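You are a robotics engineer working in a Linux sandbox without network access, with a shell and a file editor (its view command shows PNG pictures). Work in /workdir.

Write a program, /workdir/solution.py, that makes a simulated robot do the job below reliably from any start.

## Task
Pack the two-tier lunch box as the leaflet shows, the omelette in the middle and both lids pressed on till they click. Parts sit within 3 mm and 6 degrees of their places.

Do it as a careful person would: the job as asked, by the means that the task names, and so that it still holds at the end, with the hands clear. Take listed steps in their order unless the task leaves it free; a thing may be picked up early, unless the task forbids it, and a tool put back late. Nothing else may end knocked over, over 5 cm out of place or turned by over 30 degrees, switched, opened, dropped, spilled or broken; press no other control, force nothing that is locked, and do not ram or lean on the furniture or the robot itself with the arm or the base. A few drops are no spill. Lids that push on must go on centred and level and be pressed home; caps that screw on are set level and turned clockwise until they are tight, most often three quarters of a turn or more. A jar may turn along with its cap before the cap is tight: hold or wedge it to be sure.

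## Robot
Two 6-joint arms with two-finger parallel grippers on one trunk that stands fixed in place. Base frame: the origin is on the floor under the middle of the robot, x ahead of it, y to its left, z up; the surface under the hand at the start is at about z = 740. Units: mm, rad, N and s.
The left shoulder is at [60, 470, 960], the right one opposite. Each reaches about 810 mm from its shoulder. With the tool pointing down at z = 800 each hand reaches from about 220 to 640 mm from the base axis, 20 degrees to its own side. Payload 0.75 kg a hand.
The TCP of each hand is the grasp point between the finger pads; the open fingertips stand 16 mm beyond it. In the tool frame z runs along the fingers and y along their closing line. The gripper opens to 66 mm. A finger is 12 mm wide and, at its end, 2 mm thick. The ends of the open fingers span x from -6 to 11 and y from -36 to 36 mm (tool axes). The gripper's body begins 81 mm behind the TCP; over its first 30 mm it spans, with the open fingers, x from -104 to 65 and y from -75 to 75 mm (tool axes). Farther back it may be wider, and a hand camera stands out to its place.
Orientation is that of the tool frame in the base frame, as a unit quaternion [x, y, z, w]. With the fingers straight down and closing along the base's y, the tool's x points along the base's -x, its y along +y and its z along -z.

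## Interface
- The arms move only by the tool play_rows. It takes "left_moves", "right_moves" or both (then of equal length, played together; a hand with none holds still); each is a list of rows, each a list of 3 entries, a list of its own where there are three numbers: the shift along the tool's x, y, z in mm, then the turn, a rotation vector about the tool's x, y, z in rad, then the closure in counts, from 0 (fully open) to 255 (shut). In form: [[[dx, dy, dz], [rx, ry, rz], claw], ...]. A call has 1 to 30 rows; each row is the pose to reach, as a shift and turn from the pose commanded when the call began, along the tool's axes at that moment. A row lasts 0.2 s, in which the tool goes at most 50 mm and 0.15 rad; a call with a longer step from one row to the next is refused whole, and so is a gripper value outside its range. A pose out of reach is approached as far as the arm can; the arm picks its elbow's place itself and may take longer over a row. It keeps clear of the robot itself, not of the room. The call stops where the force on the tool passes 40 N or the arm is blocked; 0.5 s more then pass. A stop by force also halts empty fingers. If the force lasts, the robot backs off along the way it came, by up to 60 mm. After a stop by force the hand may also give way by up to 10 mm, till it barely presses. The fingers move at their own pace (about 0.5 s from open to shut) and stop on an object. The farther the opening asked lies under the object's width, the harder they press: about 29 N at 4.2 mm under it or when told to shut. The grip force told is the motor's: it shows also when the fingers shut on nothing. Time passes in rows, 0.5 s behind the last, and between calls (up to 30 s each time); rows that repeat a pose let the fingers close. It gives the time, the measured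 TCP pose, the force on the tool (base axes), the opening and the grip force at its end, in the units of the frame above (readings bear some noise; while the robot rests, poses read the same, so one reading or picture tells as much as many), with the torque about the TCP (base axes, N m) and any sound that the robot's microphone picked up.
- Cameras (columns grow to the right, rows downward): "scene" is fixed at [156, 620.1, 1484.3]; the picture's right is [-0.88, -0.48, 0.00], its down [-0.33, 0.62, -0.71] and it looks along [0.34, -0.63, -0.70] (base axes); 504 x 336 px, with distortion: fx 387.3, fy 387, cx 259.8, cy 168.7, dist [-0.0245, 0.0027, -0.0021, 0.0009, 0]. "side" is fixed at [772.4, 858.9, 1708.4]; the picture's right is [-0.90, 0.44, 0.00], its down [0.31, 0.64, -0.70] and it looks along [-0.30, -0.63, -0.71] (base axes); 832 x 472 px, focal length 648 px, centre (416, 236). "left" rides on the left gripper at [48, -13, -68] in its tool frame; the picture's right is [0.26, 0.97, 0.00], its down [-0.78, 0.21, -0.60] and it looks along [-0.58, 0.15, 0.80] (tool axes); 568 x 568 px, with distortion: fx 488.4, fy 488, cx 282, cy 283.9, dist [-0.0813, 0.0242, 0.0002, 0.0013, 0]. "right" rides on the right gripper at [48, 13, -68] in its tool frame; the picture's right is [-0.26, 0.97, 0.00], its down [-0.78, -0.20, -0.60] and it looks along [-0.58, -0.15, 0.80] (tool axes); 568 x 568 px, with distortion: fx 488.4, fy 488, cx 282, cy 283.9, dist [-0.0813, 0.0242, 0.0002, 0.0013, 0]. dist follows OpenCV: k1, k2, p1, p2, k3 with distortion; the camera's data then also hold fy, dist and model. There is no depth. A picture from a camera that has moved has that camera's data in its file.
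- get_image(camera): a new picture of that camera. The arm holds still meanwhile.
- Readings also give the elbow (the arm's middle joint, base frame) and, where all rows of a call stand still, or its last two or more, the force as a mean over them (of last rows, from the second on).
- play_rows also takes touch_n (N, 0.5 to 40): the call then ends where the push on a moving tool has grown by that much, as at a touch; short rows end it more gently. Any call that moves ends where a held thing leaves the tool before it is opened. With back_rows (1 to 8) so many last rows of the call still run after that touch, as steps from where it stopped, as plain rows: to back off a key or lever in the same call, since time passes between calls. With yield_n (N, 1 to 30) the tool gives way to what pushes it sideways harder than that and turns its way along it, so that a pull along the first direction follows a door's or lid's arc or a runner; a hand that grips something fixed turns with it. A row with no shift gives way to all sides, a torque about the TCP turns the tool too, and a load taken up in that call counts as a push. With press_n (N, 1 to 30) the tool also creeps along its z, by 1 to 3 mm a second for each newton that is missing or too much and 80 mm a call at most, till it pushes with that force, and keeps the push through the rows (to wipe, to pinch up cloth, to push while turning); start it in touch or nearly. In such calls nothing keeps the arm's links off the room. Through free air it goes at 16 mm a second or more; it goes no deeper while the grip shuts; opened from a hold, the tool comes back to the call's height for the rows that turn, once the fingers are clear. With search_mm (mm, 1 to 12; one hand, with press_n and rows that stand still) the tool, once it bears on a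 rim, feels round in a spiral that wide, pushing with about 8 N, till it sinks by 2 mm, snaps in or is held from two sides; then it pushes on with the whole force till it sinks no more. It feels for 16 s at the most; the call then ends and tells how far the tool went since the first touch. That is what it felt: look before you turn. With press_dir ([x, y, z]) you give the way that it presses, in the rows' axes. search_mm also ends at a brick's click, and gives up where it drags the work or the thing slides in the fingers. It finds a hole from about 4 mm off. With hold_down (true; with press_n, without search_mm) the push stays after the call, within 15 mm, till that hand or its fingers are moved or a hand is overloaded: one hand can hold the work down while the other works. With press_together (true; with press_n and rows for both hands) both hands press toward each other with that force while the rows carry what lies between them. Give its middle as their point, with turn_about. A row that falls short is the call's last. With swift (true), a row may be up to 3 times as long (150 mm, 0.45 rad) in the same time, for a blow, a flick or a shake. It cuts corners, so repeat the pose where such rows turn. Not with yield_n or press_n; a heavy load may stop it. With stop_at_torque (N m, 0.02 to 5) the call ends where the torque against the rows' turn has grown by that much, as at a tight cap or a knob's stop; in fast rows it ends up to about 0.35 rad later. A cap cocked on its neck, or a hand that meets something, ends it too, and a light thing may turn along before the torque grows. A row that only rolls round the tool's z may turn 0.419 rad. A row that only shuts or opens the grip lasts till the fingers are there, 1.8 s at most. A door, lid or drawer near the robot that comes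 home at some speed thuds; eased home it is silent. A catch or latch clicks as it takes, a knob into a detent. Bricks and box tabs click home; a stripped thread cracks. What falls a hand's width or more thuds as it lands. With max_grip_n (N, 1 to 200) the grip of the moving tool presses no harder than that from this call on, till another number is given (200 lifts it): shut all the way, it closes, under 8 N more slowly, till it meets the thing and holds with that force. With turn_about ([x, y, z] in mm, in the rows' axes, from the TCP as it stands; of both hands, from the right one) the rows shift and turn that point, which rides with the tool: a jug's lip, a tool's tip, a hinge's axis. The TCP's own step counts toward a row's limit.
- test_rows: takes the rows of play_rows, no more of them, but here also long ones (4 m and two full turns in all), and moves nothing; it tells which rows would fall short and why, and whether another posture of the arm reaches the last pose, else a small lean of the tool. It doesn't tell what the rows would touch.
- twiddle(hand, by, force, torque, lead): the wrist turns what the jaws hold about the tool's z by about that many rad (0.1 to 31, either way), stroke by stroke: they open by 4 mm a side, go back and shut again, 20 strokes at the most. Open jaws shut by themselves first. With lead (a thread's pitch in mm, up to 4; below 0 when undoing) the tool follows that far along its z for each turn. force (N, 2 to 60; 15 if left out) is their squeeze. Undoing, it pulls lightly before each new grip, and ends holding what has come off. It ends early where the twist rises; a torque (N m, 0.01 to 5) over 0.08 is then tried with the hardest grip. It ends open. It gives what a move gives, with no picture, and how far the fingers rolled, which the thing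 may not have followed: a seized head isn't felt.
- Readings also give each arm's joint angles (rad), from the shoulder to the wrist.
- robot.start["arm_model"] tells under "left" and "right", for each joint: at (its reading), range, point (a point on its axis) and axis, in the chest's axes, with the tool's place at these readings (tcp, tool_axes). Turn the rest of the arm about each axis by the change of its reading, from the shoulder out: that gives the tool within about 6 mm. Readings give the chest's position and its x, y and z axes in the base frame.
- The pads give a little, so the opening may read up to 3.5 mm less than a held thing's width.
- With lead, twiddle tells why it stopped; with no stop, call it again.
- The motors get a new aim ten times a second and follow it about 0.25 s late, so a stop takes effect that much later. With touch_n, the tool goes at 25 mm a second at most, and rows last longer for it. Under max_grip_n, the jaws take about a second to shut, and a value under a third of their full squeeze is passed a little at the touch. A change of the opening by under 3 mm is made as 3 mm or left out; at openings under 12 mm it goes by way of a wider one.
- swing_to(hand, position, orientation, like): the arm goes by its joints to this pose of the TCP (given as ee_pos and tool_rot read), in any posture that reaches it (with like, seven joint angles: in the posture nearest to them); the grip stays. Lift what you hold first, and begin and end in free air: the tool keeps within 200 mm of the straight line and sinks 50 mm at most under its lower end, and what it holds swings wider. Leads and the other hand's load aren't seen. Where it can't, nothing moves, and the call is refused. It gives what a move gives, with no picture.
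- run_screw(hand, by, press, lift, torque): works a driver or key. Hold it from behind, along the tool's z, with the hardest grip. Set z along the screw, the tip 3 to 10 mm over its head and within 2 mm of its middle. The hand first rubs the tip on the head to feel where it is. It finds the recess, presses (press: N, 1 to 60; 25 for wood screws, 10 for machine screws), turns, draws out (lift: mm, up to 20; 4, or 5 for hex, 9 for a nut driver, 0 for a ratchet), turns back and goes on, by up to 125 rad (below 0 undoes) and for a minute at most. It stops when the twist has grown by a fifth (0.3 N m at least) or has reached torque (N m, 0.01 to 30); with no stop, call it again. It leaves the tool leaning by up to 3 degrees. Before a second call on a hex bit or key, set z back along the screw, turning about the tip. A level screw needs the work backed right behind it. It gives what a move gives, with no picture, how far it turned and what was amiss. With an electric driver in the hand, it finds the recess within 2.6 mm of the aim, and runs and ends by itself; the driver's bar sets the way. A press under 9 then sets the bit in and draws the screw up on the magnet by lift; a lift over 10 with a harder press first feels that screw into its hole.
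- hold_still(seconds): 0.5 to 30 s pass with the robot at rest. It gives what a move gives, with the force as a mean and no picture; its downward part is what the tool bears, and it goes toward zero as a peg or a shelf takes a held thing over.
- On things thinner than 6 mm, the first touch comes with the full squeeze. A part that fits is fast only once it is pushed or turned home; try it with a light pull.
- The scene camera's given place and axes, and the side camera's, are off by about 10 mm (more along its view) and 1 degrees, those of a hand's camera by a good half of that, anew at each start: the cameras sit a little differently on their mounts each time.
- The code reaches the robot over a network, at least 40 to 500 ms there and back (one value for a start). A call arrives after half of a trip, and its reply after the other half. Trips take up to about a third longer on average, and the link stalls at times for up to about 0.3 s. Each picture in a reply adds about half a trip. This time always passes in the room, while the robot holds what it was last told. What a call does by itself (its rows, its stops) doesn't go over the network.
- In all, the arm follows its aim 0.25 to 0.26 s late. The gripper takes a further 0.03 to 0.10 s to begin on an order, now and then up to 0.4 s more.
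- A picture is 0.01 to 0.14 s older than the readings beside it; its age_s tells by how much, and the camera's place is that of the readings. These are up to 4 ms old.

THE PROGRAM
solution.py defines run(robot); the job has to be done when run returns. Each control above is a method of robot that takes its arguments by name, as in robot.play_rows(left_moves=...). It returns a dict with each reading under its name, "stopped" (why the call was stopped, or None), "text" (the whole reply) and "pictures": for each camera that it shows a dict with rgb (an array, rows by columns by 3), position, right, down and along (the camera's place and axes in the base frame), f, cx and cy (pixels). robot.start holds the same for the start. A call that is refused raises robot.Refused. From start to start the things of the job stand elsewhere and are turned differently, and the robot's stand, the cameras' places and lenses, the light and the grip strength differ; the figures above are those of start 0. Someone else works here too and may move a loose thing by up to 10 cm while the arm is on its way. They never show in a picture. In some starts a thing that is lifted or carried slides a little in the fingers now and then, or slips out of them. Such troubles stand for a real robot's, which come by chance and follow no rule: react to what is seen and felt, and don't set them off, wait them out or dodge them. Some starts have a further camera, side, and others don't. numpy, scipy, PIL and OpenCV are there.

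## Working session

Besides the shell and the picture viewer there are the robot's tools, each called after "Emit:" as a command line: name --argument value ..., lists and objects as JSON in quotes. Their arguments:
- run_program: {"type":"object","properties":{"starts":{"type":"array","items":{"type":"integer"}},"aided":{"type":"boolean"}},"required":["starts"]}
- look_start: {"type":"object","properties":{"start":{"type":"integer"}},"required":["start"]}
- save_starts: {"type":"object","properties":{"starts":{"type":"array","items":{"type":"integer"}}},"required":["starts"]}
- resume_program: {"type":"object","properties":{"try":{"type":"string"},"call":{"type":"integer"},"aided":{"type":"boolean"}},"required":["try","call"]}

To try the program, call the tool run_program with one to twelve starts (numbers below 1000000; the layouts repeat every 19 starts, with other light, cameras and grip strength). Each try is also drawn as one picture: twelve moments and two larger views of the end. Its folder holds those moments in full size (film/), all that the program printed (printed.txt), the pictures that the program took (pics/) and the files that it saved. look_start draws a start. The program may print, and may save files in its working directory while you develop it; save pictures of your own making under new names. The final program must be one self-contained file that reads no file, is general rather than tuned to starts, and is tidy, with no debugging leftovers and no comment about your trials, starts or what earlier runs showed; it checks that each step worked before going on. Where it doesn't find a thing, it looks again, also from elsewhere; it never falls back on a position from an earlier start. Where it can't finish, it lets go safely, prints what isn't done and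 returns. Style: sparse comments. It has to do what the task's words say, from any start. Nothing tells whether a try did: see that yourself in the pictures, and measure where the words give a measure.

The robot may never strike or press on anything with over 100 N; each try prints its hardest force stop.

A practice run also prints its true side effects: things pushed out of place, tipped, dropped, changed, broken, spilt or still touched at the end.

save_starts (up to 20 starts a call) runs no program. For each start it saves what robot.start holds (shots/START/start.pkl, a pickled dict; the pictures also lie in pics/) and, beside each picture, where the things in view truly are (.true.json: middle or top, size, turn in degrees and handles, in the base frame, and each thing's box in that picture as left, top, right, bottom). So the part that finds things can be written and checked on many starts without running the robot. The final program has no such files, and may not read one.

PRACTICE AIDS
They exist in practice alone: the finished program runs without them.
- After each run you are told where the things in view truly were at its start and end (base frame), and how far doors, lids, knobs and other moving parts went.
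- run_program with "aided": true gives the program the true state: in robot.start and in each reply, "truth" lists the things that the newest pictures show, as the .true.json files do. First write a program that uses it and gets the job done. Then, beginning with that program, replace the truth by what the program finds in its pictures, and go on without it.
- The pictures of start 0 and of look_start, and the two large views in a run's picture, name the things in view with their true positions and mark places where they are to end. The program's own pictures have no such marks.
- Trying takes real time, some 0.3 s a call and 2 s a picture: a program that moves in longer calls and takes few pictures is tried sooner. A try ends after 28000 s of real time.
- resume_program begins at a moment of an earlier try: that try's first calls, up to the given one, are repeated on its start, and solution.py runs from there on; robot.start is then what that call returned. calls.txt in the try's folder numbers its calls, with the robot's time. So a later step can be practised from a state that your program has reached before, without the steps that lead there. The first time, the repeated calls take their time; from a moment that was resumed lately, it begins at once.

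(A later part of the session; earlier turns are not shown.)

```bash
cd /workdir && cat src/job.py
```

```text
Seat = namedtuple("Seat", "parent height entry clear")
SEATS = {"inner": Seat("rice", 36, 6, 6), "upper": Seat("inner", 10, 8, 8), "divider": Seat("upper", 4, 28, 28),
         "lid": Seat("upper", 25, 7, 24), **{cup: Seat("upper", 4, 28, 41) for cup in CUPS}}
POCKET_SEAT = Seat("rack", RACK_FLOOR, 12, 12)
LID_FACES = {"inner": 10, "lid": 28}
STEPS = (("inner", 0), ("upper", 0), ("divider1", SLOT), ("divider2", -SLOT),
         ("bean", 2 * SLOT), ("omelette", 0), ("tomato", -2 * SLOT), ("lid", 0))
SURVEY = ((380, 280, 0.35), (570, 320, -0.1), (560, 90, 0.6), (360, 60, 0.9))


def misfit(body, T):
    """How far the corners of a thing's foot are from where they would be at T."""
    return apply(inv(T) @ body.at(), corners(body)) - corners(body)


class Packer(World):
    def __init__(self, robot):
        super().__init__(robot)
        self.seated, self.heard = set(), 0

    def clicks(self):
        return sum(arm.clicks for arm in self.arms)

    def floor(self, arm):
        """The height that the hand and its load keep on the way, to pass over all else."""
        top = max([T[2, 3] + b.size[2] for b, T in self.scene().items() if b.mover() is not arm.held] + [TABLE + 51])
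        return top + (22 if arm.held else 50)

    def park(self, arm):
        T = pose([420 if arm.held else 300, -340 * SIGN[arm.side], 990], down(0.3 * SIGN[arm.side]))
        if np.linalg.norm(arm.at()[:3, 3] - T[:3, 3]) > 40:
            arm.travel(T, self.floor(arm))

    def aim(self, arm, point, yaw, pitch, away):
        """A hand pose from which the camera looks at a point; it leans as far as the reach demands."""
        for lean in np.arange(pitch, 0.9, 0.05):
            R = down(yaw * SIGN[arm.side], lean)
            T = pose(point - R @ (arm.mount[:3, 2] * away + arm.mount[:3, 3]), R)
            if arm.span(T) < 590:
                break
        return arm.within(T)

    def scan(self, arm, point, yaw, away, roots):
        self.park(arm.mate)
        arm.claw = 0.0
        arm.travel(self.aim(arm, np.array([*point[:2], TABLE]), yaw, -0.25, away), TABLE + 160)
        shot = arm.shoot()
        for root in roots:
            self.locate(arm, shot, root)
        self.table.add(shot, arm.camera())
        debug_look(self, arm, shot, {}, ())  #D

    def missing(self):
        return [b for b in self.things.values() if b.parent is None and not b.known()]

    def survey(self, turn=0.0, thorough=False):
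        for arm, (x, y, yaw) in itertools.product(self.arms, SURVEY):
            roots = [b for b in self.things.values() if b.parent is None] if thorough else self.missing()
            if roots and not arm.held:
                self.scan(arm, [x, -SIGN[arm.side] * y], yaw + turn, 400, roots)

    def find(self):
        """Looks for what is missing: round its last place, then all over the table."""
        for root in self.missing():
            place = root.at()[:3, 3]
            arm = min((a for a in self.arms if not a.held), key=lambda a: np.linalg.norm(a.shoulder - place))
            for yaw, ahead in ((0.5, 40), (1.2, -20), (-0.2, 80)):
                if place[0] > 150 and not root.known():
                    self.scan(arm, place + [ahead, 0, 0], yaw, 360, self.missing())
        self.survey(0.5)
        self.survey(-0.4)
        if self.missing():
            raise Trouble("can't find the " + ", ".join(b.name for b in self.missing()))

    def lose(self, body):
        body.mover().merit = 0.0
        raise Trouble(f"the {body.name} isn't where it was")

    def watch(self, arm, point, busy):
        """Brings the idle hand to where it sees a point from the side, clear of the other hand at the pose busy."""
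        taken = np.vstack([apply(raised(busy, h), hand_points(66)) for h in range(0, 250, 40)])[::3]
        for away in range(300, 460, 15):
            T = self.aim(arm, point, 1.4, 0.28, away)
            if np.linalg.norm(apply(T, hand_points(66))[::3, None] - taken, axis=2).min() > 55:
                break
        arm.claw = 0.0
        arm.travel(T, self.floor(arm))

    def approach(self, arm, body, grasp, opening):
        """Brings the hand to just over a thing, looking at it on the way."""
        planned = body.at()
        over = lambda h: raised(body.at() @ grasp, body.size[2] - apply(grasp, TIP)[2] + h)
        self.park(arm.mate)
        arm.claw = claw_for(opening)
        arm.travel(over(70), self.floor(arm))
        for height, pace in ((14, 10), (7, 6)):
            if not self.look(arm, body):
                self.lose(body)
            if np.abs(misfit(body, planned)).max() > 20:
                raise Trouble(f"the {body.name} has been moved")
            arm.line(over(height), pace)
        arm.settle(over(7), sideways=1.2, height=2.5)

    def pick(self, arm, body, grasp):
        hold = HOLDS[body.kind]
        self.approach(arm, body, grasp, hold.opening)
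        arm.line(body.at() @ grasp, 6)
        state(arm, 'down', body.at() @ grasp)  #D
        if arm.tip()[2] > apply(body.at() @ grasp, TIP)[2] + 7:
            raise Trouble(f"the fingers met something at the {body.name}")
        arm.settle(body.at() @ grasp, sideways=1.2, height=1.0, tries=4)
        arm.grip(0, max_grip_n=hold.force)
        state(arm, 'gripped', body.at() @ grasp)  #D
        if abs(arm.opening - hold.width + 0.5) > min(hold.width / 2, 3):
            arm.grip(hold.opening)
            self.lose(body)
        self.take(arm, body)
        arm.line(raised(arm.at(), 22), 8, STILL)
        self.check_hold(arm)

    def take(self, arm, body):
        """From now on the thing rides with the hand, squared up and centred by the jaws."""
        if body.parent is None or body.parent.kind == "rack":
            body.home = body.parent, body.local()
        inside = pose(-TIP) @ inv(arm.at()) @ body.at()
        across = inside[:3, np.abs(inside[1, :3]).argmax()]
        inside = pose(TIP, rotmat(np.cross(across * np.sign(across[1]), [0, 1, 0]))) @ inside
        inside[1, 3] = 0
        self.nudge(body.mover())
        body.put(arm, inside, spread(1.2, 0.5, 1.2, 1.2, 2.5, 1), spread(2, 0.3, 3, 0.7, 4, 0.7), inv(inside) @ pose(TIP))
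        arm.held, body.merit = body, 1.0
        self.seated.discard(body)

    def nudge(self, body):
        if body.parent is None:
            self.belief.loosen(body.index, planar(1, 0.7))

    def check_hold(self, arm):
        """Whether the hand's camera shows what it holds."""
        body = arm.held
        if arm.opening < 0.3 * HOLDS[body.kind].width:
            raise Trouble(f"the {body.name} has slipped out")
        self.belief.loosen(body.index, body.slack * 0.1)
        seen = self.look(arm, body)
        if not seen:
            self.belief.loosen(body.index, body.slack)
        log('   in hand', fmt(body.local()), apply(inv(body.local()), TIP))  #D
        return bool(seen)

    def let_go(self, arm, parent):
        body, T = arm.held, arm.held.at()
        arm.grip(release(body))
        arm.held = None
        if parent:
            self.nudge(parent.mover())
            body.put(parent, inv(parent.at()) @ T, spread(1, 1, 1.5, 1.5, 1, 1))
        else:
            body.lay(T, 2, 2)
        arm.line(raised(arm.at(), body.size[2] + T[2, 3] - arm.tip()[2] + 12), 6, STILL)
        arm.line(raised(arm.at(), 60))

    def set_down(self, arm, goal):
        body = arm.held
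        hand = lambda h: raised(goal, h) @ inv(body.local())
        arm.travel(hand(25), self.floor(arm))
        self.check_hold(arm) or self.check_hold(arm)
        arm.settle(hand(6), sideways=2, height=2)
        arm.line(hand(-3), 4, STILL)
        log('   down', misfit(body, goal).round(1).tolist())  #D
        arm.ease()
        if misfit(body, goal)[:, 2].min() > 7:
            raise Trouble(f"something is in the way of the {body.name}")
        self.let_go(arm, None)
        if not self.look(arm, body):
            self.lose(body)

    def inspect(self, arm, parent):
        """Both cameras look at the held thing and at what it goes into."""
        body, own = arm.held, self.check_hold(arm)
        seen = self.look(arm.mate, parent.mover(), body)
        if parent.mover() not in seen:
            self.lose(parent)
        if not own and body not in seen:
            raise Trouble(f"the {body.name} can't be seen in the hand")

    def lower(self, arm, goal, entry):
        """Lowers what the hand holds step by step, till it is down or gets caught."""
        body = arm.held
        hand = lambda h: raised(goal, h) @ inv(body.local())
        behind = lambda h: misfit(body, goal)[:, 2].mean() > max(h, 0) + 3
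        for height in np.linspace(entry - 5, -4, int(entry / 10) + 2):
            arm.line(hand(height), 4, STILL)
            if behind(height):
                arm.line(hand(height), 4, STILL)
            state(arm, f'lower {height:.0f} {misfit(body, goal).round(1).tolist()}', hand(0))  #D
            if behind(height):
                break
            if body.kind in CUPS and 0 < height < 6:
                arm.settle(hand(3), sideways=0.8, height=2.5, tries=3)
        arm.ease()
        state(arm, 'eased', hand(0))  #D

    def insert(self, arm, parent, place, seat):
        """Lowers what the hand holds to a place in its parent's frame, and lets go once it sits there."""
        body, goal = arm.held, lambda: parent.at() @ place
        hand = lambda h: raised(goal(), h) @ inv(body.local())
        self.park(arm.mate)
        arm.travel(hand(seat.clear + 25), self.floor(arm))
        self.watch(arm.mate, apply(goal(), 10 * UP), hand(0))
        for attempt in range(4):
            self.inspect(arm, parent)
            log('   gaps', misfit(body, goal()).round(1).tolist())  #D
            if seat.clear > seat.entry:
                arm.settle(hand(seat.clear + 6), sideways=1.2, height=2.5)
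            arm.line(hand(seat.entry + 8), 6)
            self.inspect(arm, parent)
            log('   gaps', misfit(body, goal()).round(1).tolist())  #D
            arm.settle(hand(seat.entry + 3.5), apply(body.local(), corners(body)), 0.7, 1.8)
            self.lower(arm, goal(), seat.entry)
            self.nudge(parent.mover())
            self.inspect(arm, parent)
            log('   gaps end', attempt, misfit(body, goal()).round(1).tolist())  #D
            gaps = misfit(body, goal())
            if gaps[:, 2].max() < 3.5 and (body.kind not in CUPS or np.linalg.norm(gaps[:, :2].mean(0)) < 1.4 + 0.2 * attempt):
                self.let_go(arm, parent)
                return self.confirm(body, place)
            arm.line(hand(seat.clear + 20), 8, STILL)
        raise Trouble(f"the {body.name} doesn't go in")

    def confirm(self, body, place):
        """Checks with both cameras that a thing sits in its place."""
        seen = [body in self.look(arm, body, body.mover()) for arm in self.arms]
        gaps = misfit(body, body.parent.at() @ place)
        log('   placed', body.name, seen, fmt(inv(place) @ body.local()))  #D
        if not any(seen) or gaps[:, 2].max() > 3.8 or np.linalg.norm(gaps[:, :2].mean(0)) > (2.4 if body.kind in CUPS else 2.8):
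            self.seated.discard(body)
            self.belief.loosen(body.index, spread(2, 2, 2, 3, 2, 2))
            raise Trouble(f"the {body.name} doesn't sit right")
        play = spread(0.4, 0.4, 0.4, 0.2, 0.1, 0.2) if body.size[0] > 100 else spread(1.2, 0.8, 0.3, 1, 1, 1.5)
        body.put(body.parent, place, play)

    def press(self, body):
        """Presses on a lid with shut fingers till it clicks."""
        arm = min(self.arms, key=lambda a: a.tip()[2] + np.linalg.norm(a.tip() - body.at()[:3, 3]))
        place = pose([0, 0, SEATS[body.kind].height], rz(np.pi * np.round(heading(body.local()) / np.pi)))
        yaw = heading(arm.at()) + np.pi
        for x in (0, 45, -45):
            if self.clicks() == self.heard:
                over = lambda h: pose(apply(body.at(), np.array([x, 0, LID_FACES[body.kind] + h])), down(yaw)) @ pose(-TIP)
                arm.travel(over(50), arm.lowest(over(50)))
                if not self.look(arm, body):
                    self.lose(body)
                arm.grip(0, max_grip_n=200)
                arm.settle(over(6), sideways=1.2, height=2)
                arm.line(over(-2), 4, STILL)
                for force in range(5, 36, 5):
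                    if self.clicks() == self.heard:
                        arm.line(over(-2), 4, -force * UP)
                        state(arm, f'press {force}', over(0))  #D
                arm.line(over(0), 4, STILL)
                arm.line(over(50), 10, STILL)
                arm.grip(66)
                self.nudge(body.mover())
        self.belief.loosen(body.index, spread(0.5, 0.5, 1.5, 1, 0.7, 0.5))
        self.confirm(body, place)
        if self.clicks() == self.heard:
            raise Trouble(f"the {body.name} doesn't click")

    def tow(self, body, move):
        """Draws a thing that is out of reach nearer with the fingertips."""
        log('tow', body.name, move.arm.side, move.cost, fmt(move.grasp), fmt(body.at()), fmt(move.goal))  #D
        arm, push = move.arm, -5 * UP * (body.kind == "lid")
        self.approach(arm, body, move.grasp, TOW_OPENING)
        arm.line(raised(body.at() @ move.grasp, -2 * push.any()), 4, push)
        state(arm, 'tow', body.at() @ move.grasp)  #D
        arm.line(raised(move.goal @ move.grasp, -2 * push.any()), 6, push)
        state(arm, 'towed', move.goal @ move.grasp)  #D
        arm.line(raised(arm.at(), 30), 6, STILL)
        body.lay(move.goal, 10, 10)
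        body.merit = 0.0
        self.find()

    def apart(self, body):
        """The scene without what rides on a thing."""
        return {b: T for b, T in self.scene().items() if b is body or b.mover() is not body}

    def fetch(self, body, goal, lean=20):
        """Picks a thing up so that it can be set down at goal, by way of a nearer spot if need be."""
        for _ in range(5):
            scene = self.apart(body)
            move = route(picks(self.arms, body, scene, lean), body, goal, scene)
            if not move and self.put_aside(body, goal, {}):
                continue
            move = move or route(picks(self.arms, body, scene, 40), body, goal, scene)
            if move:
                log('fetch', body.name, move.arm.side, move.cost, fmt(move.grasp))  #D
                self.pick(move.arm, body, move.grasp)
                return move
            move = body.parent is None and tows(self.arms, body, scene, self.table.edges())
            self.tow(body, move) if move else self.clear_way(body)
        raise Trouble(f"no way to bring the {body.name}")

    def put_aside(self, body, goal, keep_free):
        move = stage(self.arms, body, goal, self.apart(body), self.table.edges(), keep_free)
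        if move:
            log('aside', body.name, move.arm.side, move.cost, fmt(move.grasp), fmt(move.goal))  #D
            self.pick(move.arm, body, move.grasp)
            self.set_down(move.arm, move.goal)
        return move

    def clear_way(self, body):
        """Puts aside the nearest neighbour that hems a thing in."""
        T = body.at()
        ahead = pose([*90 * unit(SHOULDERS[beyond(T, 0).argmin()] - T[:2, 3]), 0]) @ T
        scene = {b: P for b, P in self.apart(body).items() if b.parent is None and b is not body and b.kind not in FIXED + ("rice",)}
        gaps = room(body, np.array([T, ahead]), scene, self.table.edges()).min(0)
        for gap, other in sorted(zip(gaps, scene), key=lambda pair: pair[0]):
            if gap < 40 and self.put_aside(other, raised(self.things["rice"].at(), 50), {Body(Belief(), body.name): ahead}):
                return
        raise Trouble(f"the {body.name} can't be reached")

    def make_room(self):
        """Has the box stand free, where both hands can work on it."""
        rice, fixed = self.things["rice"], {b for b in self.things.values() if b.kind in FIXED}
        while True:
            scene = {b: T for b, T in self.scene().items() if b.parent is None}
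            site, blockers = choose_site(rice, scene, fixed, self.table.edges(), 400 if self.seated else 60)
            log('site', self.table.edges(), site is not None and fmt(site), [b.name for b in blockers])  #D
            spare = rice.at() if site is None else site
            stuck = [b for b in blockers if not self.put_aside(b, raised(spare, 50), {Body(Belief(), "rice"): spare})]
            if not stuck:
                break
            fixed.update(stuck)
        if site is not None:
            move = self.fetch(rice, site, 40)
            self.set_down(move.arm, move.goal)

    def pack(self, body, x):
        seat = SEATS[body.kind]
        parent = self.things[seat.parent]
        if body not in self.seated:
            self.make_room()
            planned, self.heard = parent.at(), self.clicks()
            move = self.fetch(body, planned @ pose([x, 0, seat.height]))
            self.insert(move.arm, parent, inv(planned) @ move.goal, seat)
            self.seated.add(body)
        if body.kind in LID_FACES:
            self.press(body)

    def recover(self):
        """Gets the hands clear and empty, and finds whatever has gone astray."""
        for arm in self.arms:
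            body = arm.held
            arm.send([arm.command] * 3)
            if body and arm.opening < 0.3 * HOLDS[body.kind].width:
                body.lay(body.at(), 10, 10)
                arm.held, body.merit = None, 0.0
            if arm.lowest(arm.at()) < self.floor(arm) - 30:
                arm.line(raised(arm.at(), 45), 8, STILL)
        self.find()
        for arm in self.arms:
            if arm.held:
                parent, place = arm.held.home
                self.park(arm.mate)
                self.insert(arm, parent, place, POCKET_SEAT) if parent else self.set_down(arm, place)

    def persist(self, step, *args):
        for attempt in range(6):
            try:
                if attempt:
                    self.recover()
                step(*args)
                return True
            except Trouble as trouble:
                print(f"Trouble: {trouble}.")
                log('TROUBLE', trouble)  #D
        return False

    def work(self):
        """Packs the box and returns the parts that aren't in it."""
        left = list(STEPS)
        if self.persist(self.survey, 0.0, True) and self.persist(self.find):
            while left and self.persist(self.pack, self.things[left[0][0]], left[0][1]):
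                left.pop(0)
        for arm in self.arms:
            self.persist(self.park, arm)
        return [name for name, _ in left]


def run(robot):
    left = Packer(robot).work()
    print("Not packed: " + ", ".join(left) + "." if left else "The lunch box is packed.")
```

```bash
cd /workdir && cat src/vis.py src/parts.py src/spot.py
```

```text
TABLE = 740.0
RED, GREEN, YELLOW = np.array([1.0, -1, 0]), np.array([-1.5, 1.5, 0]), np.array([0.6, 0.4, -1])
LIGHT, WHITE, NONE = np.ones(3) / 3, np.array([-0.6, 0, 1.4]), np.zeros(3)
UP = np.array([0.0, 0, 1])


def lookup(img, uv):
    flat = uv.reshape(-1, 2).astype(np.float32)
    n = len(flat)
    grid = np.zeros((n // 1024 + 1, 1024, 2), np.float32)
    grid.reshape(-1, 2)[:n] = flat
    out = cv2.remap(img, grid, None, cv2.INTER_LINEAR, borderMode=cv2.BORDER_REPLICATE)
    return out.reshape((-1,) + img.shape[2:])[:n].reshape(uv.shape[:-1] + img.shape[2:])


def ring(length, width, radius, step=2.5):
    """Points and outward normals round a rounded rectangle."""
    P, N = [], []
    half = np.array([length, width]) / 2 - radius
    for k, s in enumerate([(1, 1), (-1, 1), (-1, -1), (1, -1)]):
        n = max(2, int(round(radius * np.pi / 2 / step)))
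        for a in (k + (np.arange(n) + 0.5) / n) * np.pi / 2:
            N.append([np.cos(a), np.sin(a)])
            P.append(half * s + radius * np.array(N[-1]))
        a, span = (k + 1) * np.pi / 2, 2 * half[k % 2]
        n = max(1, int(round(span / (step * (1.5 if span > 100 else 1)))))
        for t in (np.arange(n) + 0.5) / n:
            N.append([np.cos(a), np.sin(a)])
            P.append(half * s + radius * np.array(N[-1]) + t * span * np.array([-np.sin(a), np.cos(a)]))
    return np.pad(P, ((0, 0), (0, 1))), np.pad(N, ((0, 0), (0, 1)))


def prism(length, width, radius, z0, z1, centre=(0, 0, 0)):
    """Half spaces (n, d) of a rounded box."""
    a = np.arange(16) * np.pi / 8
    N = np.stack([np.cos(a), np.sin(a), 0 * a], 1)
    d = np.abs(N[:, :2]) @ (np.array([length, width]) / 2 - radius) + radius + N @ centre
    return np.vstack([np.c_[N, d], [[0, 0, 1, z1], [0, 0, -1, -z0]]])


def blocked(solid, eye, P, margin):
    """Whether the sight lines from eye to P pass through a convex solid."""
    room = solid[:, 3] + margin - solid[:, :3] @ eye
    rate = (P - eye) @ solid[:, :3].T
    t = room / np.where(np.abs(rate) < 1e-9, 1e-9, rate)
    return np.where(rate < 0, t, 0).max(1) < np.minimum(np.where(rate >= 0, t, 1).min(1), 1)


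class Shape:
    """Edge samples: place, tangent, the two faces' normals, and the colour step at an outline and at a crease."""

    def __init__(self):
        self.E, self.solids, self.hollow = np.zeros((0, 6, 3)), [], None

    def add(self, P, tangent, n1, n2, outline, crease):
        self.E = np.concatenate([self.E, np.stack(np.broadcast_arrays(P, tangent, n1, n2, outline, crease), 1)])

    def line(self, a, b, n1, n2, outline, crease, step=1.5):
        a, b, n1, n2 = np.array([a, b, n1, n2], float)
        n = max(1, int(np.linalg.norm(b - a) / step))
        self.add(a + (np.arange(n)[:, None] + 0.5) / n * (b - a), unit(b - a), unit(n1), unit(n2), outline, crease)

    def loft(self, dims, profile, last):
        """Rings of (inset, height, outline, crease), from the foot up; the wall lies between the first two."""
        P, N = ring(*dims)
        runs = np.diff([p[:2] for p in profile], axis=0)
        faces = [(0, -1)] + list(unit(runs[:, ::-1])) + [last]
        for k, (inset, z, outline, crease) in enumerate(profile):
            n1, n2 = (f[0] * N + f[1] * UP for f in sorted(faces[k:k + 2], key=lambda f: -f[1]))
            self.add(P - inset * N + z * UP, np.cross(UP, N), n1, n2, outline, crease)
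        (inset, z0, outline, _), z1 = profile[0], profile[1][1]
        half = np.array([dims[0] / 2 - dims[2], dims[1] / 2 - dims[2], 0])
        for a in (np.arange(48) + 0.5) * np.pi / 24:
            n, face = rz(a)[:, 0], [faces[1][0], 0, faces[1][1]]
            corner = np.sign(n) * half + dims[2] * n
            self.line(corner - inset * n + (z0 + 1) * UP, corner + (z1 - 1) * UP, rz(a - np.pi / 48) @ face,
                      rz(a + np.pi / 48) @ face, outline, NONE, 2.5)
        self.solids.append(prism(dims[0] - 2 * inset, dims[1] - 2 * inset, dims[2] - inset, z0, z1))
        return self

    def hides(self, eye, P, margin):
        hidden = np.zeros(len(P), bool)
        for solid in self.solids:
            hidden |= blocked(solid, eye, P, margin)
        if self.hollow is not None and eye[2] > self.hollow[-2, 3]:
            top, walls = self.hollow[-2, 3], self.hollow[:-2]
            mouth = P + (eye - P) * ((top - P[:, 2]) / np.maximum(eye[2] - P[:, 2], 1e-6))[:, None]
            inside = [(Q @ walls[:, :3].T < walls[:, 3] - gap).all(1) for Q, gap in ((P, -1), (mouth, 0.5))]
            hidden &= ~(inside[0] & inside[1] & (P[:, 2] > -self.hollow[-1, 3])) & (P[:, 2] < top + 0.6)
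        return hidden


class Shot:
    def __init__(self, pic):
        self.rgb = cv2.GaussianBlur(np.asarray(pic["rgb"], np.float32), (0, 0), 0.7)
        u, _, vt = np.linalg.svd(np.array([pic["right"], pic["down"], pic["along"]], float).T)
        self.given = pose(pic["position"], u @ vt)
        self.f = np.array([pic["f"], pic.get("fy") or pic["f"]])
        self.c = np.array([pic["cx"], pic["cy"]], float)
        self.dist = np.zeros(5)
        if pic.get("dist") is not None:
            self.dist[:len(pic["dist"])] = pic["dist"][:5]
        self.free = np.zeros(self.rgb.shape[:2], np.float32)
        self.free[3:-3, 3:-3] = 1
        self.slope = None

    def project(self, X):
        z = np.maximum(X[..., 2], 1.0)
        x, y = np.clip(X[..., 0] / z, -1.5, 1.5), np.clip(X[..., 1] / z, -1.5, 1.5)
        k1, k2, p1, p2, k3 = self.dist
        r2 = x * x + y * y
        k = 1 + r2 * (k1 + r2 * (k2 + r2 * k3))
        return np.stack([x * k + 2 * p1 * x * y + p2 * (r2 + 2 * x * x),
                         y * k + 2 * p2 * x * y + p1 * (r2 + 2 * y * y)], -1) * self.f + self.c

    def sees(self, uv):
        return lookup(self.free, uv) > 0.99


Edges = namedtuple("Edges", "uv normal colour rows")
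Match = namedtuple("Match", "score count shift pose info pull", defaults=(0.0, 0, np.zeros(6), None, None, None))


def trace(shot, T, shape, others=()):
    """The visible edge samples of a shape at T in the camera's frame, with their pixel motion per twist of the shape."""
    eye = inv(T)[:3, 3]
    E = shape.E
    ray = unit(E[:, 0] - eye)
    f1, f2 = -(ray * E[:, 2]).sum(1), -(ray * E[:, 3]).sum(1)
    outline = (f1 > 0) != (f2 > 0)
    colour = np.where(outline[:, None], E[:, 4], E[:, 5])
    X = apply(T, E[:, 0])
    uv = shot.project(X)
    i = np.flatnonzero((outline | (np.minimum(f1, f2) > 0.08)) & colour.any(1) & (X[:, 2] > 15) & shot.sees(uv)
                       & (np.abs((ray * E[:, 1]).sum(1)) < 0.97))
    i = i[~shape.hides(eye, E[i, 0], -0.5)]
    for back, other in others:
        i = i[~other.hides(back[:3, 3], apply(back, X[i]), 0.8)]
    E, X, uv = E[i], X[i], uv[i]
    m = unit(np.cross(ray[i], E[:, 1]))
    m *= np.sign((m * np.where(outline[i, None], E[:, 3] + E[:, 2], E[:, 3] - E[:, 2])).sum(1))[:, None]
    normal = unit(shot.project(X + E[:, 1] @ T[:3, :3].T * 0.1) - uv + 1e-12)[:, ::-1] * [1, -1]
    gain = ((shot.project(X + m @ T[:3, :3].T * 0.1) - uv) * normal).sum(1)[:, None] * 10
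    g = m * np.abs(gain)
    return Edges(uv, normal * np.sign(gain), colour[i], np.c_[g, np.cross(E[:, 0], g)])


def strength(drop):
    drop = np.maximum(drop, 0) ** 2
    return drop / (drop + 0.035 ** 2)


def steps(shot, edges, reach, count=3):
    """Offsets and strengths of the clearest colour steps along each normal."""
    uv, normal, colour, _ = edges
    d = np.arange(-reach - 1.5, reach + 2, 1.0)
    at = uv[:, None] + d[:, None] * normal[:, None]
    side = normal[:, None, ::-1] * [1.2, -1.2]
    rgb = (lookup(shot.rgb, at) + lookup(shot.rgb, at + side) + lookup(shot.rgb, at - side)) / 3
    level = (np.log(rgb + 10) * colour[:, None]).sum(2)
    drop = level[:, :-1] - level[:, 1:]
    a, b, c = drop[:, :-2], drop[:, 1:-1], drop[:, 2:]
    power = np.where((b >= a) & (b > c), b, 0) * shot.sees((at[:, 1:-2] + at[:, 2:-1]) / 2)
    k = np.argsort(-power, 1)[:, :count]
    rows = np.arange(len(uv))[:, None]
    # The step is placed on plain pixel values, where blur doesn't pull it to the dark side.
    axis = rgb[rows, np.minimum(k + 4, len(d) - 1)] - rgb[rows, np.maximum(k - 1, 0)]
    slope = (np.diff(rgb, axis=1)[rows[..., None], np.clip(k[..., None] + np.arange(-1, 4), 0, len(d) - 2)]
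             * axis[:, :, None]).sum(3)
    j = 1 + slope[..., 1:4].argmax(2)[..., None]
    a, b, c = (np.take_along_axis(slope, j + o, 2)[..., 0] for o in (-1, 0, 1))
    shift = np.clip((a - c) / np.minimum(2 * (a - 2 * b + c), -1e-6), -0.6, 0.6)
    return k - reach + j[..., 0] - 2 + shift, strength(power[rows, k])


def fit(shot, T, cov, shape, others, shift, widths=(5, 3, 1.8, 1.1, 0.8)):
    """Pulls a shape from T and a first twist onto the picture's edges, with a narrowing window."""
    info = np.linalg.inv(cov)
    for width in widths:
        at = T @ twist(shift)
        edges = trace(shot, at, shape, others)
        if len(edges.uv) < 8:
            return Match()
        D, S = steps(shot, edges, int(2.5 * width + 1.5))
        J, step = edges.rows @ np.kron(np.diag([1, 0]), rotmat(-shift[3:])) + edges.rows * [0, 0, 0, 1, 1, 1], np.zeros(6)
        for _ in range(6):
            like = S * np.exp(-0.5 * ((D - (J @ step)[:, None]) / width) ** 2)
            w = like / (like.sum(1, keepdims=True) + 0.15) / (6 * width ** 2)
            H = (J * w.sum(1)[:, None]).T @ J + info
            step = np.linalg.solve(H, J.T @ (w * D).sum(1) - info @ shift)
        shift = shift + step
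    support = (S * np.exp(-0.5 * ((D - (J @ step)[:, None]) / 1.2) ** 2)).max(1)
    return Match(support.mean(), len(support), shift, T @ twist(shift), H - info, info @ shift)


def sweep(shot, edges, shifts):
    """Scores picture shifts of a shape's edges."""
    if shot.slope is None:
        level = cv2.GaussianBlur(np.log(shot.rgb + 10), (0, 0), 2.0)
        shot.slope = np.concatenate([cv2.Sobel(level, -1, 1, 0), cv2.Sobel(level, -1, 0, 1)], 2) * shot.free[..., None] / -6
    k = np.linspace(0, len(edges.uv) - 1, min(120, len(edges.uv))).astype(int)
    at = np.rint(edges.uv[k, None] + shifts).astype(int)
    slope = shot.slope[at[..., 1].clip(0, shot.rgb.shape[0] - 1), at[..., 0].clip(0, shot.rgb.shape[1] - 1)]
    across, along = ((slope @ (n[:, :, None] * edges.colour[k, None]).reshape(-1, 6, 1).astype(np.float32))[..., 0]
                     for n in (edges.normal[k], edges.normal[k, ::-1] * [1, -1]))
    return strength(across - np.abs(along)).mean(0)


def search(shot, T, cov, shape, others=(), keep=4):
    """The best fit within the spread cov about T: picture shifts and the two next largest motions are tried out."""
    edges, info, root = trace(shot, T, shape, others), np.linalg.inv(cov), np.linalg.cholesky(cov)
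    n = len(edges.uv)
    if n < 12:
        return Match()
    motion = edges.rows @ root
    slide = np.linalg.solve(edges.normal.T @ edges.normal + 0.02 * n * np.eye(2), edges.normal.T @ motion)
    _, size, modes = np.linalg.svd((motion - edges.normal @ slide) / np.sqrt(n), full_matrices=False)
    counts = np.minimum(size[:2] * 2.5 / 3, [6, 2]).astype(int)
    grids = [np.arange(-c, c + 1) * 2.5 / (c + 0.5) for c in counts]
    reach = int(min(np.linalg.norm(slide, 2), 40))
    shifts = 3.0 * np.stack(np.mgrid[-reach:reach + 1, -reach:reach + 1], -1).reshape(-1, 2)
    cost = (shifts @ np.linalg.inv(slide @ slide.T + 4 * np.eye(2)) * shifts).sum(1)
    shifts, cost, trials = shifts[cost < 12], cost[cost < 12], []
    for a, b in itertools.product(*grids):
        z = a * modes[0] + b * modes[1]
        guess = root @ (z - np.linalg.pinv(slide) @ slide @ z) if reach else root @ z
        edges = trace(shot, T @ twist(guess), shape, others)
        if len(edges.uv) < 12:
            continue
        scores, J = sweep(shot, edges, shifts) - 0.002 * (cost + a * a + b * b), edges.rows
        for _ in range(2):
            k = scores.argmax()
            trials.append((scores[k], guess + np.linalg.solve(J.T @ J / 50 + info, J.T @ (edges.normal @ shifts[k]) / 50)))
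            scores = np.where(np.linalg.norm(shifts - shifts[k], axis=1) > 8, scores, -1)
    starts = [np.zeros(6)] + [guess for score, guess in sorted(trials, key=lambda t: -t[0])[:keep] if score > 0 and reach > 1]
    merit = lambda m: m.score * m.count / (m.count + 20) - 0.003 * (m.shift @ info @ m.shift)
    best = max((fit(shot, T, cov, shape, others, guess) for guess in starts), key=merit)
    # A rim's two edges are easily mixed up, so neighbouring fits get their chance.
    _, size, modes = np.linalg.svd(motion / np.sqrt(n), full_matrices=False)
    for k, sign in itertools.product(np.flatnonzero(size > 0.8)[:4], (1, -1)):
        if 0.3 < best.score < 0.78:
            nudge = root @ modes[k] * sign * min(4 / size[k], 3)
            best = max(best, fit(shot, T, cov, shape, others, best.shift + nudge, (2.5, 1.5, 1.1, 0.8)), key=merit)
    return best


BOX, TIER, CUP = (172.0, 58.0, 15.4), (165.9, 51.9, 12.5), (44.0, 44.0, 8.0)
CUPS = ("bean", "omelette", "tomato")
SIZE = {"rice": (172, 58, 42), "inner": (172, 58, 18), "upper": (166, 52, 32), "lid": (172, 58, 28),
        "divider": (3, 45, 41), "rack": (74, 68, 22), **{cup: (44, 44, 42) for cup in CUPS}}
PLUG, SLOT, POCKET, RACK_FLOOR = 6.0, 26.85, 21.0, 10.0
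TIP = np.array([3.0, 0, 16.0])


def tub(dims, foot, rim, floor, colour, inner):
    wall, height = rim[-1][0], rim[0][1]
    top = [(0, height, colour, LIGHT * 0.7)] + [(*p, NONE, NONE) for p in rim[:-1]] + [(*rim[-1], inner, LIGHT * 0.7)]
    s = Shape().loft(dims, [(*foot, colour, NONE)] + top, (-1, 0))
    s.hollow = prism(dims[0] - 2 * wall, dims[1] - 2 * wall, dims[2] - wall, floor, height)
    return s


def top_lid():
    s = Shape().loft(BOX, [(0, 0, RED, NONE), (0, 24, RED, NONE), (2.4, 28, RED, LIGHT)], (0, 1))
    s.solids.append(prism(167.2, 53.2, 13, 24, 28))
    for (x, side), end in itertools.product(((52.15, -1), (54.0, 1), (57.2, -1), (59.05, 1)), (1, -1)):
        s.line([end * x, -21, 28], [end * x, 21, 28], UP, UP + [0.02 * side * end, 0, 0], NONE, [0, 1.2, -0.6], 3)
    return s


def divider():
    s = Shape()
    V = np.array([[0, 22.5, 4], [0, 22.5, 37], [0, 18.6, 41], [0, -18.6, 41], [0, -22.5, 37], [0, -22.5, 4]])
    normals = np.cross(unit(np.diff(V, axis=0)), [1, 0, 0])
    for k, (a, b, n) in enumerate(zip(V, V[1:], normals)):
        for face in np.array([[1, 0, 0], [-1, 0, 0]]):
            s.line(a + 1.46 * face, b + 1.46 * face, n, face, WHITE, LIGHT * (n[2] > 0.5), 1.3)
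        if k:
            s.line(a - [1.1, 0, 0], a + [1.1, 0, 0], *sorted(normals[k - 1:k + 1], key=lambda v: -v[2]), WHITE, LIGHT, 0.7)
    s.solids.append(np.vstack([np.c_[normals, (normals * V[:-1]).sum(1)], [[1, 0, 0, 1.5], [-1, 0, 0, 1.5], [0, 0, -1, 0]]]))
    return s


def rack():
    brown = RED + YELLOW * 0.5
    s = Shape().loft((73.6, 67.6, 2.4), [(0, 0.9, brown, NONE), (0, 9.2, brown, LIGHT)], (0, 1))
    s.solids += [prism(14, 56, 5, RACK_FLOOR, 22, (x, 0, 0)) for x in (-POCKET, POCKET)]
    return s


def finger_outline(opening, side):
    """Corners of a finger's outline in the tool frame: outer edge, tip, inner edge."""
    V = np.array([[20.9, 29.3, -47], [7.9, 2.4, 16], [7.9, 0, 16], [-1.9, 0, 16], [-24.9, 6.4, -48.5]])
    return (V + [0, opening / 2, 0]) * [1, side, 1]


def fingers(opening):
    s = Shape()
    for side in (1, -1):
        V = finger_outline(opening, side)
        s.line(V[1], V[1] * 0.5 + V[0] * 0.5, [1, 0, 0.4], [0, side, 0.4], -LIGHT, NONE, 0.7)
        s.line(V[2], V[3], UP, [0, -side, 0], -LIGHT, NONE, 0.4)
        s.line(V[3], V[3] * 0.35 + V[4] * 0.65, [-1, 0, 0.3], [0, -side, 0], -LIGHT, NONE, 0.9)
    return s


def hide_fingers(shot, mount, opening):
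    covered = np.zeros(shot.free.shape, np.uint8)
    for side in (1, -1):
        V = apply(inv(mount), finger_outline(opening, side))
        uv = shot.project(np.vstack([np.linspace(a, b, 12) for a, b in zip(V, V[1:])]))
        cv2.fillPoly(covered, [np.rint(np.vstack([uv, [shot.c[0] + side * 900, 1100]])).astype(np.int32)], 1)
    if opening < 35:
        covered[int(shot.project(apply(inv(mount), np.array([-2.0, 0, 16])))[1]) + int(2.5 * opening):] = 1
    shot.free[cv2.dilate(covered, np.ones((9, 9), np.uint8)) > 0] = 0


def hand_corners(opening):
    """Corners of the two fingers and of the gripper's body, each as a lower and an upper rectangle, in the tool frame."""
    slab = lambda xs, ys, z: [[xs[i], ys[j], z] for i, j in ((0, 0), (0, 1), (1, 1), (1, 0))]
    gap = opening / 2
    finger = np.array([slab((-2.5, 8.5), (gap, gap + 2.5), 16), slab((-37, 30), (gap, gap + 43), -81)])
    return [finger, finger * [1, -1, 1], np.array([slab((-104, 65), (-75, 75), z) for z in (-81, -200)], float)]


def hand_shape(opening):
    s = Shape()
    s.solids = [ConvexHull(V.reshape(-1, 3)).equations * [1, 1, 1, -1] for V in hand_corners(opening)]
    return s


def hand_points(opening):
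    *both, body = hand_corners(opening)
    camera = np.array(list(itertools.product((35, 50, 65), (-30, 0, 30), [-66])))
    underside = np.linspace(np.linspace(*body[0, :2], 9), np.linspace(*body[0, :1:-1], 9), 10)
    points = [np.linspace(*np.r_[V.swapaxes(0, 1), (V + np.roll(V, 1, 1)).swapaxes(0, 1) / 2].swapaxes(0, 1), 17) for V in both]
    return np.vstack([P.reshape(-1, 3) for P in points + [camera, underside]])


SHAPES = {"rice": tub(BOX, (0, 2.6), [(2.5, 42)], 34, RED, RED),
          "inner": tub(BOX, (0.1, PLUG), [(1.3, 18), (2.5, 16.6)], 10, WHITE, LIGHT),
          "upper": tub(TIER, (0, 1.4), [(2.55, 31.8)], 4, -LIGHT, LIGHT), "lid": top_lid(), "divider": divider(), "rack": rack(),
          **{cup: tub(CUP, (0.85, 1.8), [(1.5, 42)], 40, colour, LIGHT) for cup, colour in zip(CUPS, (GREEN, YELLOW, RED))}}


PALETTE = {"wood": (0, 0, 0), "red": (-0.05, -0.65, -0.53), "green": (-0.4, -0.03, -0.48), "yellow": (0.1, 0.0, -0.65),
           "white": (0.15, 0.25, 0.38), "black": (-0.9, -0.8, -0.62), "brown": (-0.15, -0.38, -0.55), "blue": (-0.9, -0.5, 0)}
LOOKS = {"rice": ("red", "white"), "inner": ("white", "white"), "upper": ("black", "black"), "lid": ("red", "red"),
         "rack": ("white", "brown"), "bean": ("green", "green"), "omelette": ("yellow", "yellow"), "tomato": ("red", "red"),
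         "divider": ("white", "white")}
CELL = 3.0
FIELD = np.stack(np.meshgrid(np.arange(170, 790, CELL), np.arange(-540, 540, CELL), [TABLE], indexing="ij"), -1)[:, :, 0]


def distance(P, T, size):
    """From points to a thing that stands at T; all below its top counts as the thing."""
    Q, radius = apply(inv(T), P), min(size[0] / 2, 8 if size[0] < 100 else 12)
    d = np.abs(Q[..., :2]) - size[:2] / 2 + radius
    side, top = np.linalg.norm(np.maximum(d, 0), axis=-1) + np.minimum(d.max(-1), 0) - radius, Q[..., 2] - size[2]
    return np.where((side > 0) & (top > 0), np.hypot(side, top), np.maximum(side, top))


def tints(shot, camera, height):
    """Which cells of a level plane a picture shows, and their colours relative to the table's."""
    X = apply(inv(camera), FIELD + (height - TABLE) * UP)
    uv = shot.project(X)
    seen, level = shot.sees(uv) & (X[..., 2] > 20), np.log(lookup(shot.rgb, uv) + 10)
    table = seen & (np.abs(FIELD[..., :2] - [480, 50]) < [180, 310]).all(2)
    return (seen, level - np.median(level[table], 0)) if table.sum() > 300 else (seen & False, level)


def colours(shot, camera, height):
    """Maps from above of how well each cell matches each colour."""
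    seen, tint = tints(shot, camera, height)
    d = tint[seen][:, None] - list(PALETTE.values())
    cost = d.var(2) / 0.05 ** 2 + (d.mean(2) / 0.3) ** 2
    like = np.exp(-0.5 * (cost - cost.min(1, keepdims=True)))
    maps = np.zeros(seen.shape + (len(PALETTE),), np.float32)
    maps[seen] = like / like.sum(1, keepdims=True)
    return dict(zip(PALETTE, maps.transpose(2, 0, 1)))


class Table:
    """Gathers where pictures show bare table, to tell its near and its right edge."""

    def __init__(self):
        self.bare, self.seen = np.zeros((2,) + FIELD.shape[:2])

    def add(self, shot, camera):
        seen, tint = tints(shot, camera, TABLE)
        self.bare += seen * np.exp(-0.5 * (tint.var(2) / 0.03 ** 2 + (tint.mean(2) / 0.3) ** 2))
        self.seen += seen

    def edges(self):
        xs, ys, share = FIELD[:, 0, 0], FIELD[0, :, 1], self.bare / np.maximum(self.seen, 1)
        first = lambda profile: np.append(np.convolve(profile > 0.6, np.ones(6), "valid") == 6, True).argmax()
        near = xs[first(np.percentile(share[:, np.abs(ys) < 220], 60, axis=1))]
        return near, ys[first(np.percentile(share[(xs >= near) & (xs < near + 270)], 70, axis=0))]


def spot(shot, camera, body, foot, allowed):
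    """Likely poses of a thing that stands at the height foot, by its colours, with their scores."""
    maps = colours(shot, camera, foot + body.size[2] * (0.4 if body.kind == "rack" else 0.8))
    wall, filling = (maps[c] for c in LOOKS[body.kind])
    own = np.maximum(wall, filling)
    if (filling * allowed).sum() * CELL ** 2 < 0.25 * body.size[0] * body.size[1]:
        return []
    layers = (filling, own, (sum(maps.values()) - own + maps["wood"]) / 2)
    n = int(body.size[0] / 2 / CELL) + 10
    window = np.dstack([*np.mgrid[-n:n + 1, -n:n + 1] * CELL, np.full((2 * n + 1,) * 2, -100)])
    yaws, scores = np.radians(np.arange(0, 90 if body.size[0] < 100 else 180, 6)), []
    for yaw in yaws:
        d = distance(window, pose(R=rz(yaw)), body.size)
        zones = (d < -9, np.abs(d + 4) < 5, np.abs(d - 11) < 5)
        scores.append(sum(cv2.filter2D(layer, -1, np.float32(zone / zone.sum() / 3), borderType=cv2.BORDER_CONSTANT)
                          for layer, zone in zip(layers, zones)))
    best, turn, found = np.max(scores, 0) * allowed, np.argmax(scores, 0), []
    while best.max() > 0.66 and len(found) < 3:
        k = np.unravel_index(best.argmax(), best.shape)
        found.append((best[k], pose([*FIELD[k][:2], foot], rz(yaws[turn[k]]))))
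        best[np.linalg.norm(FIELD - FIELD[k], axis=2) < body.size[0] / 2 + 15] = 0
    return found
```

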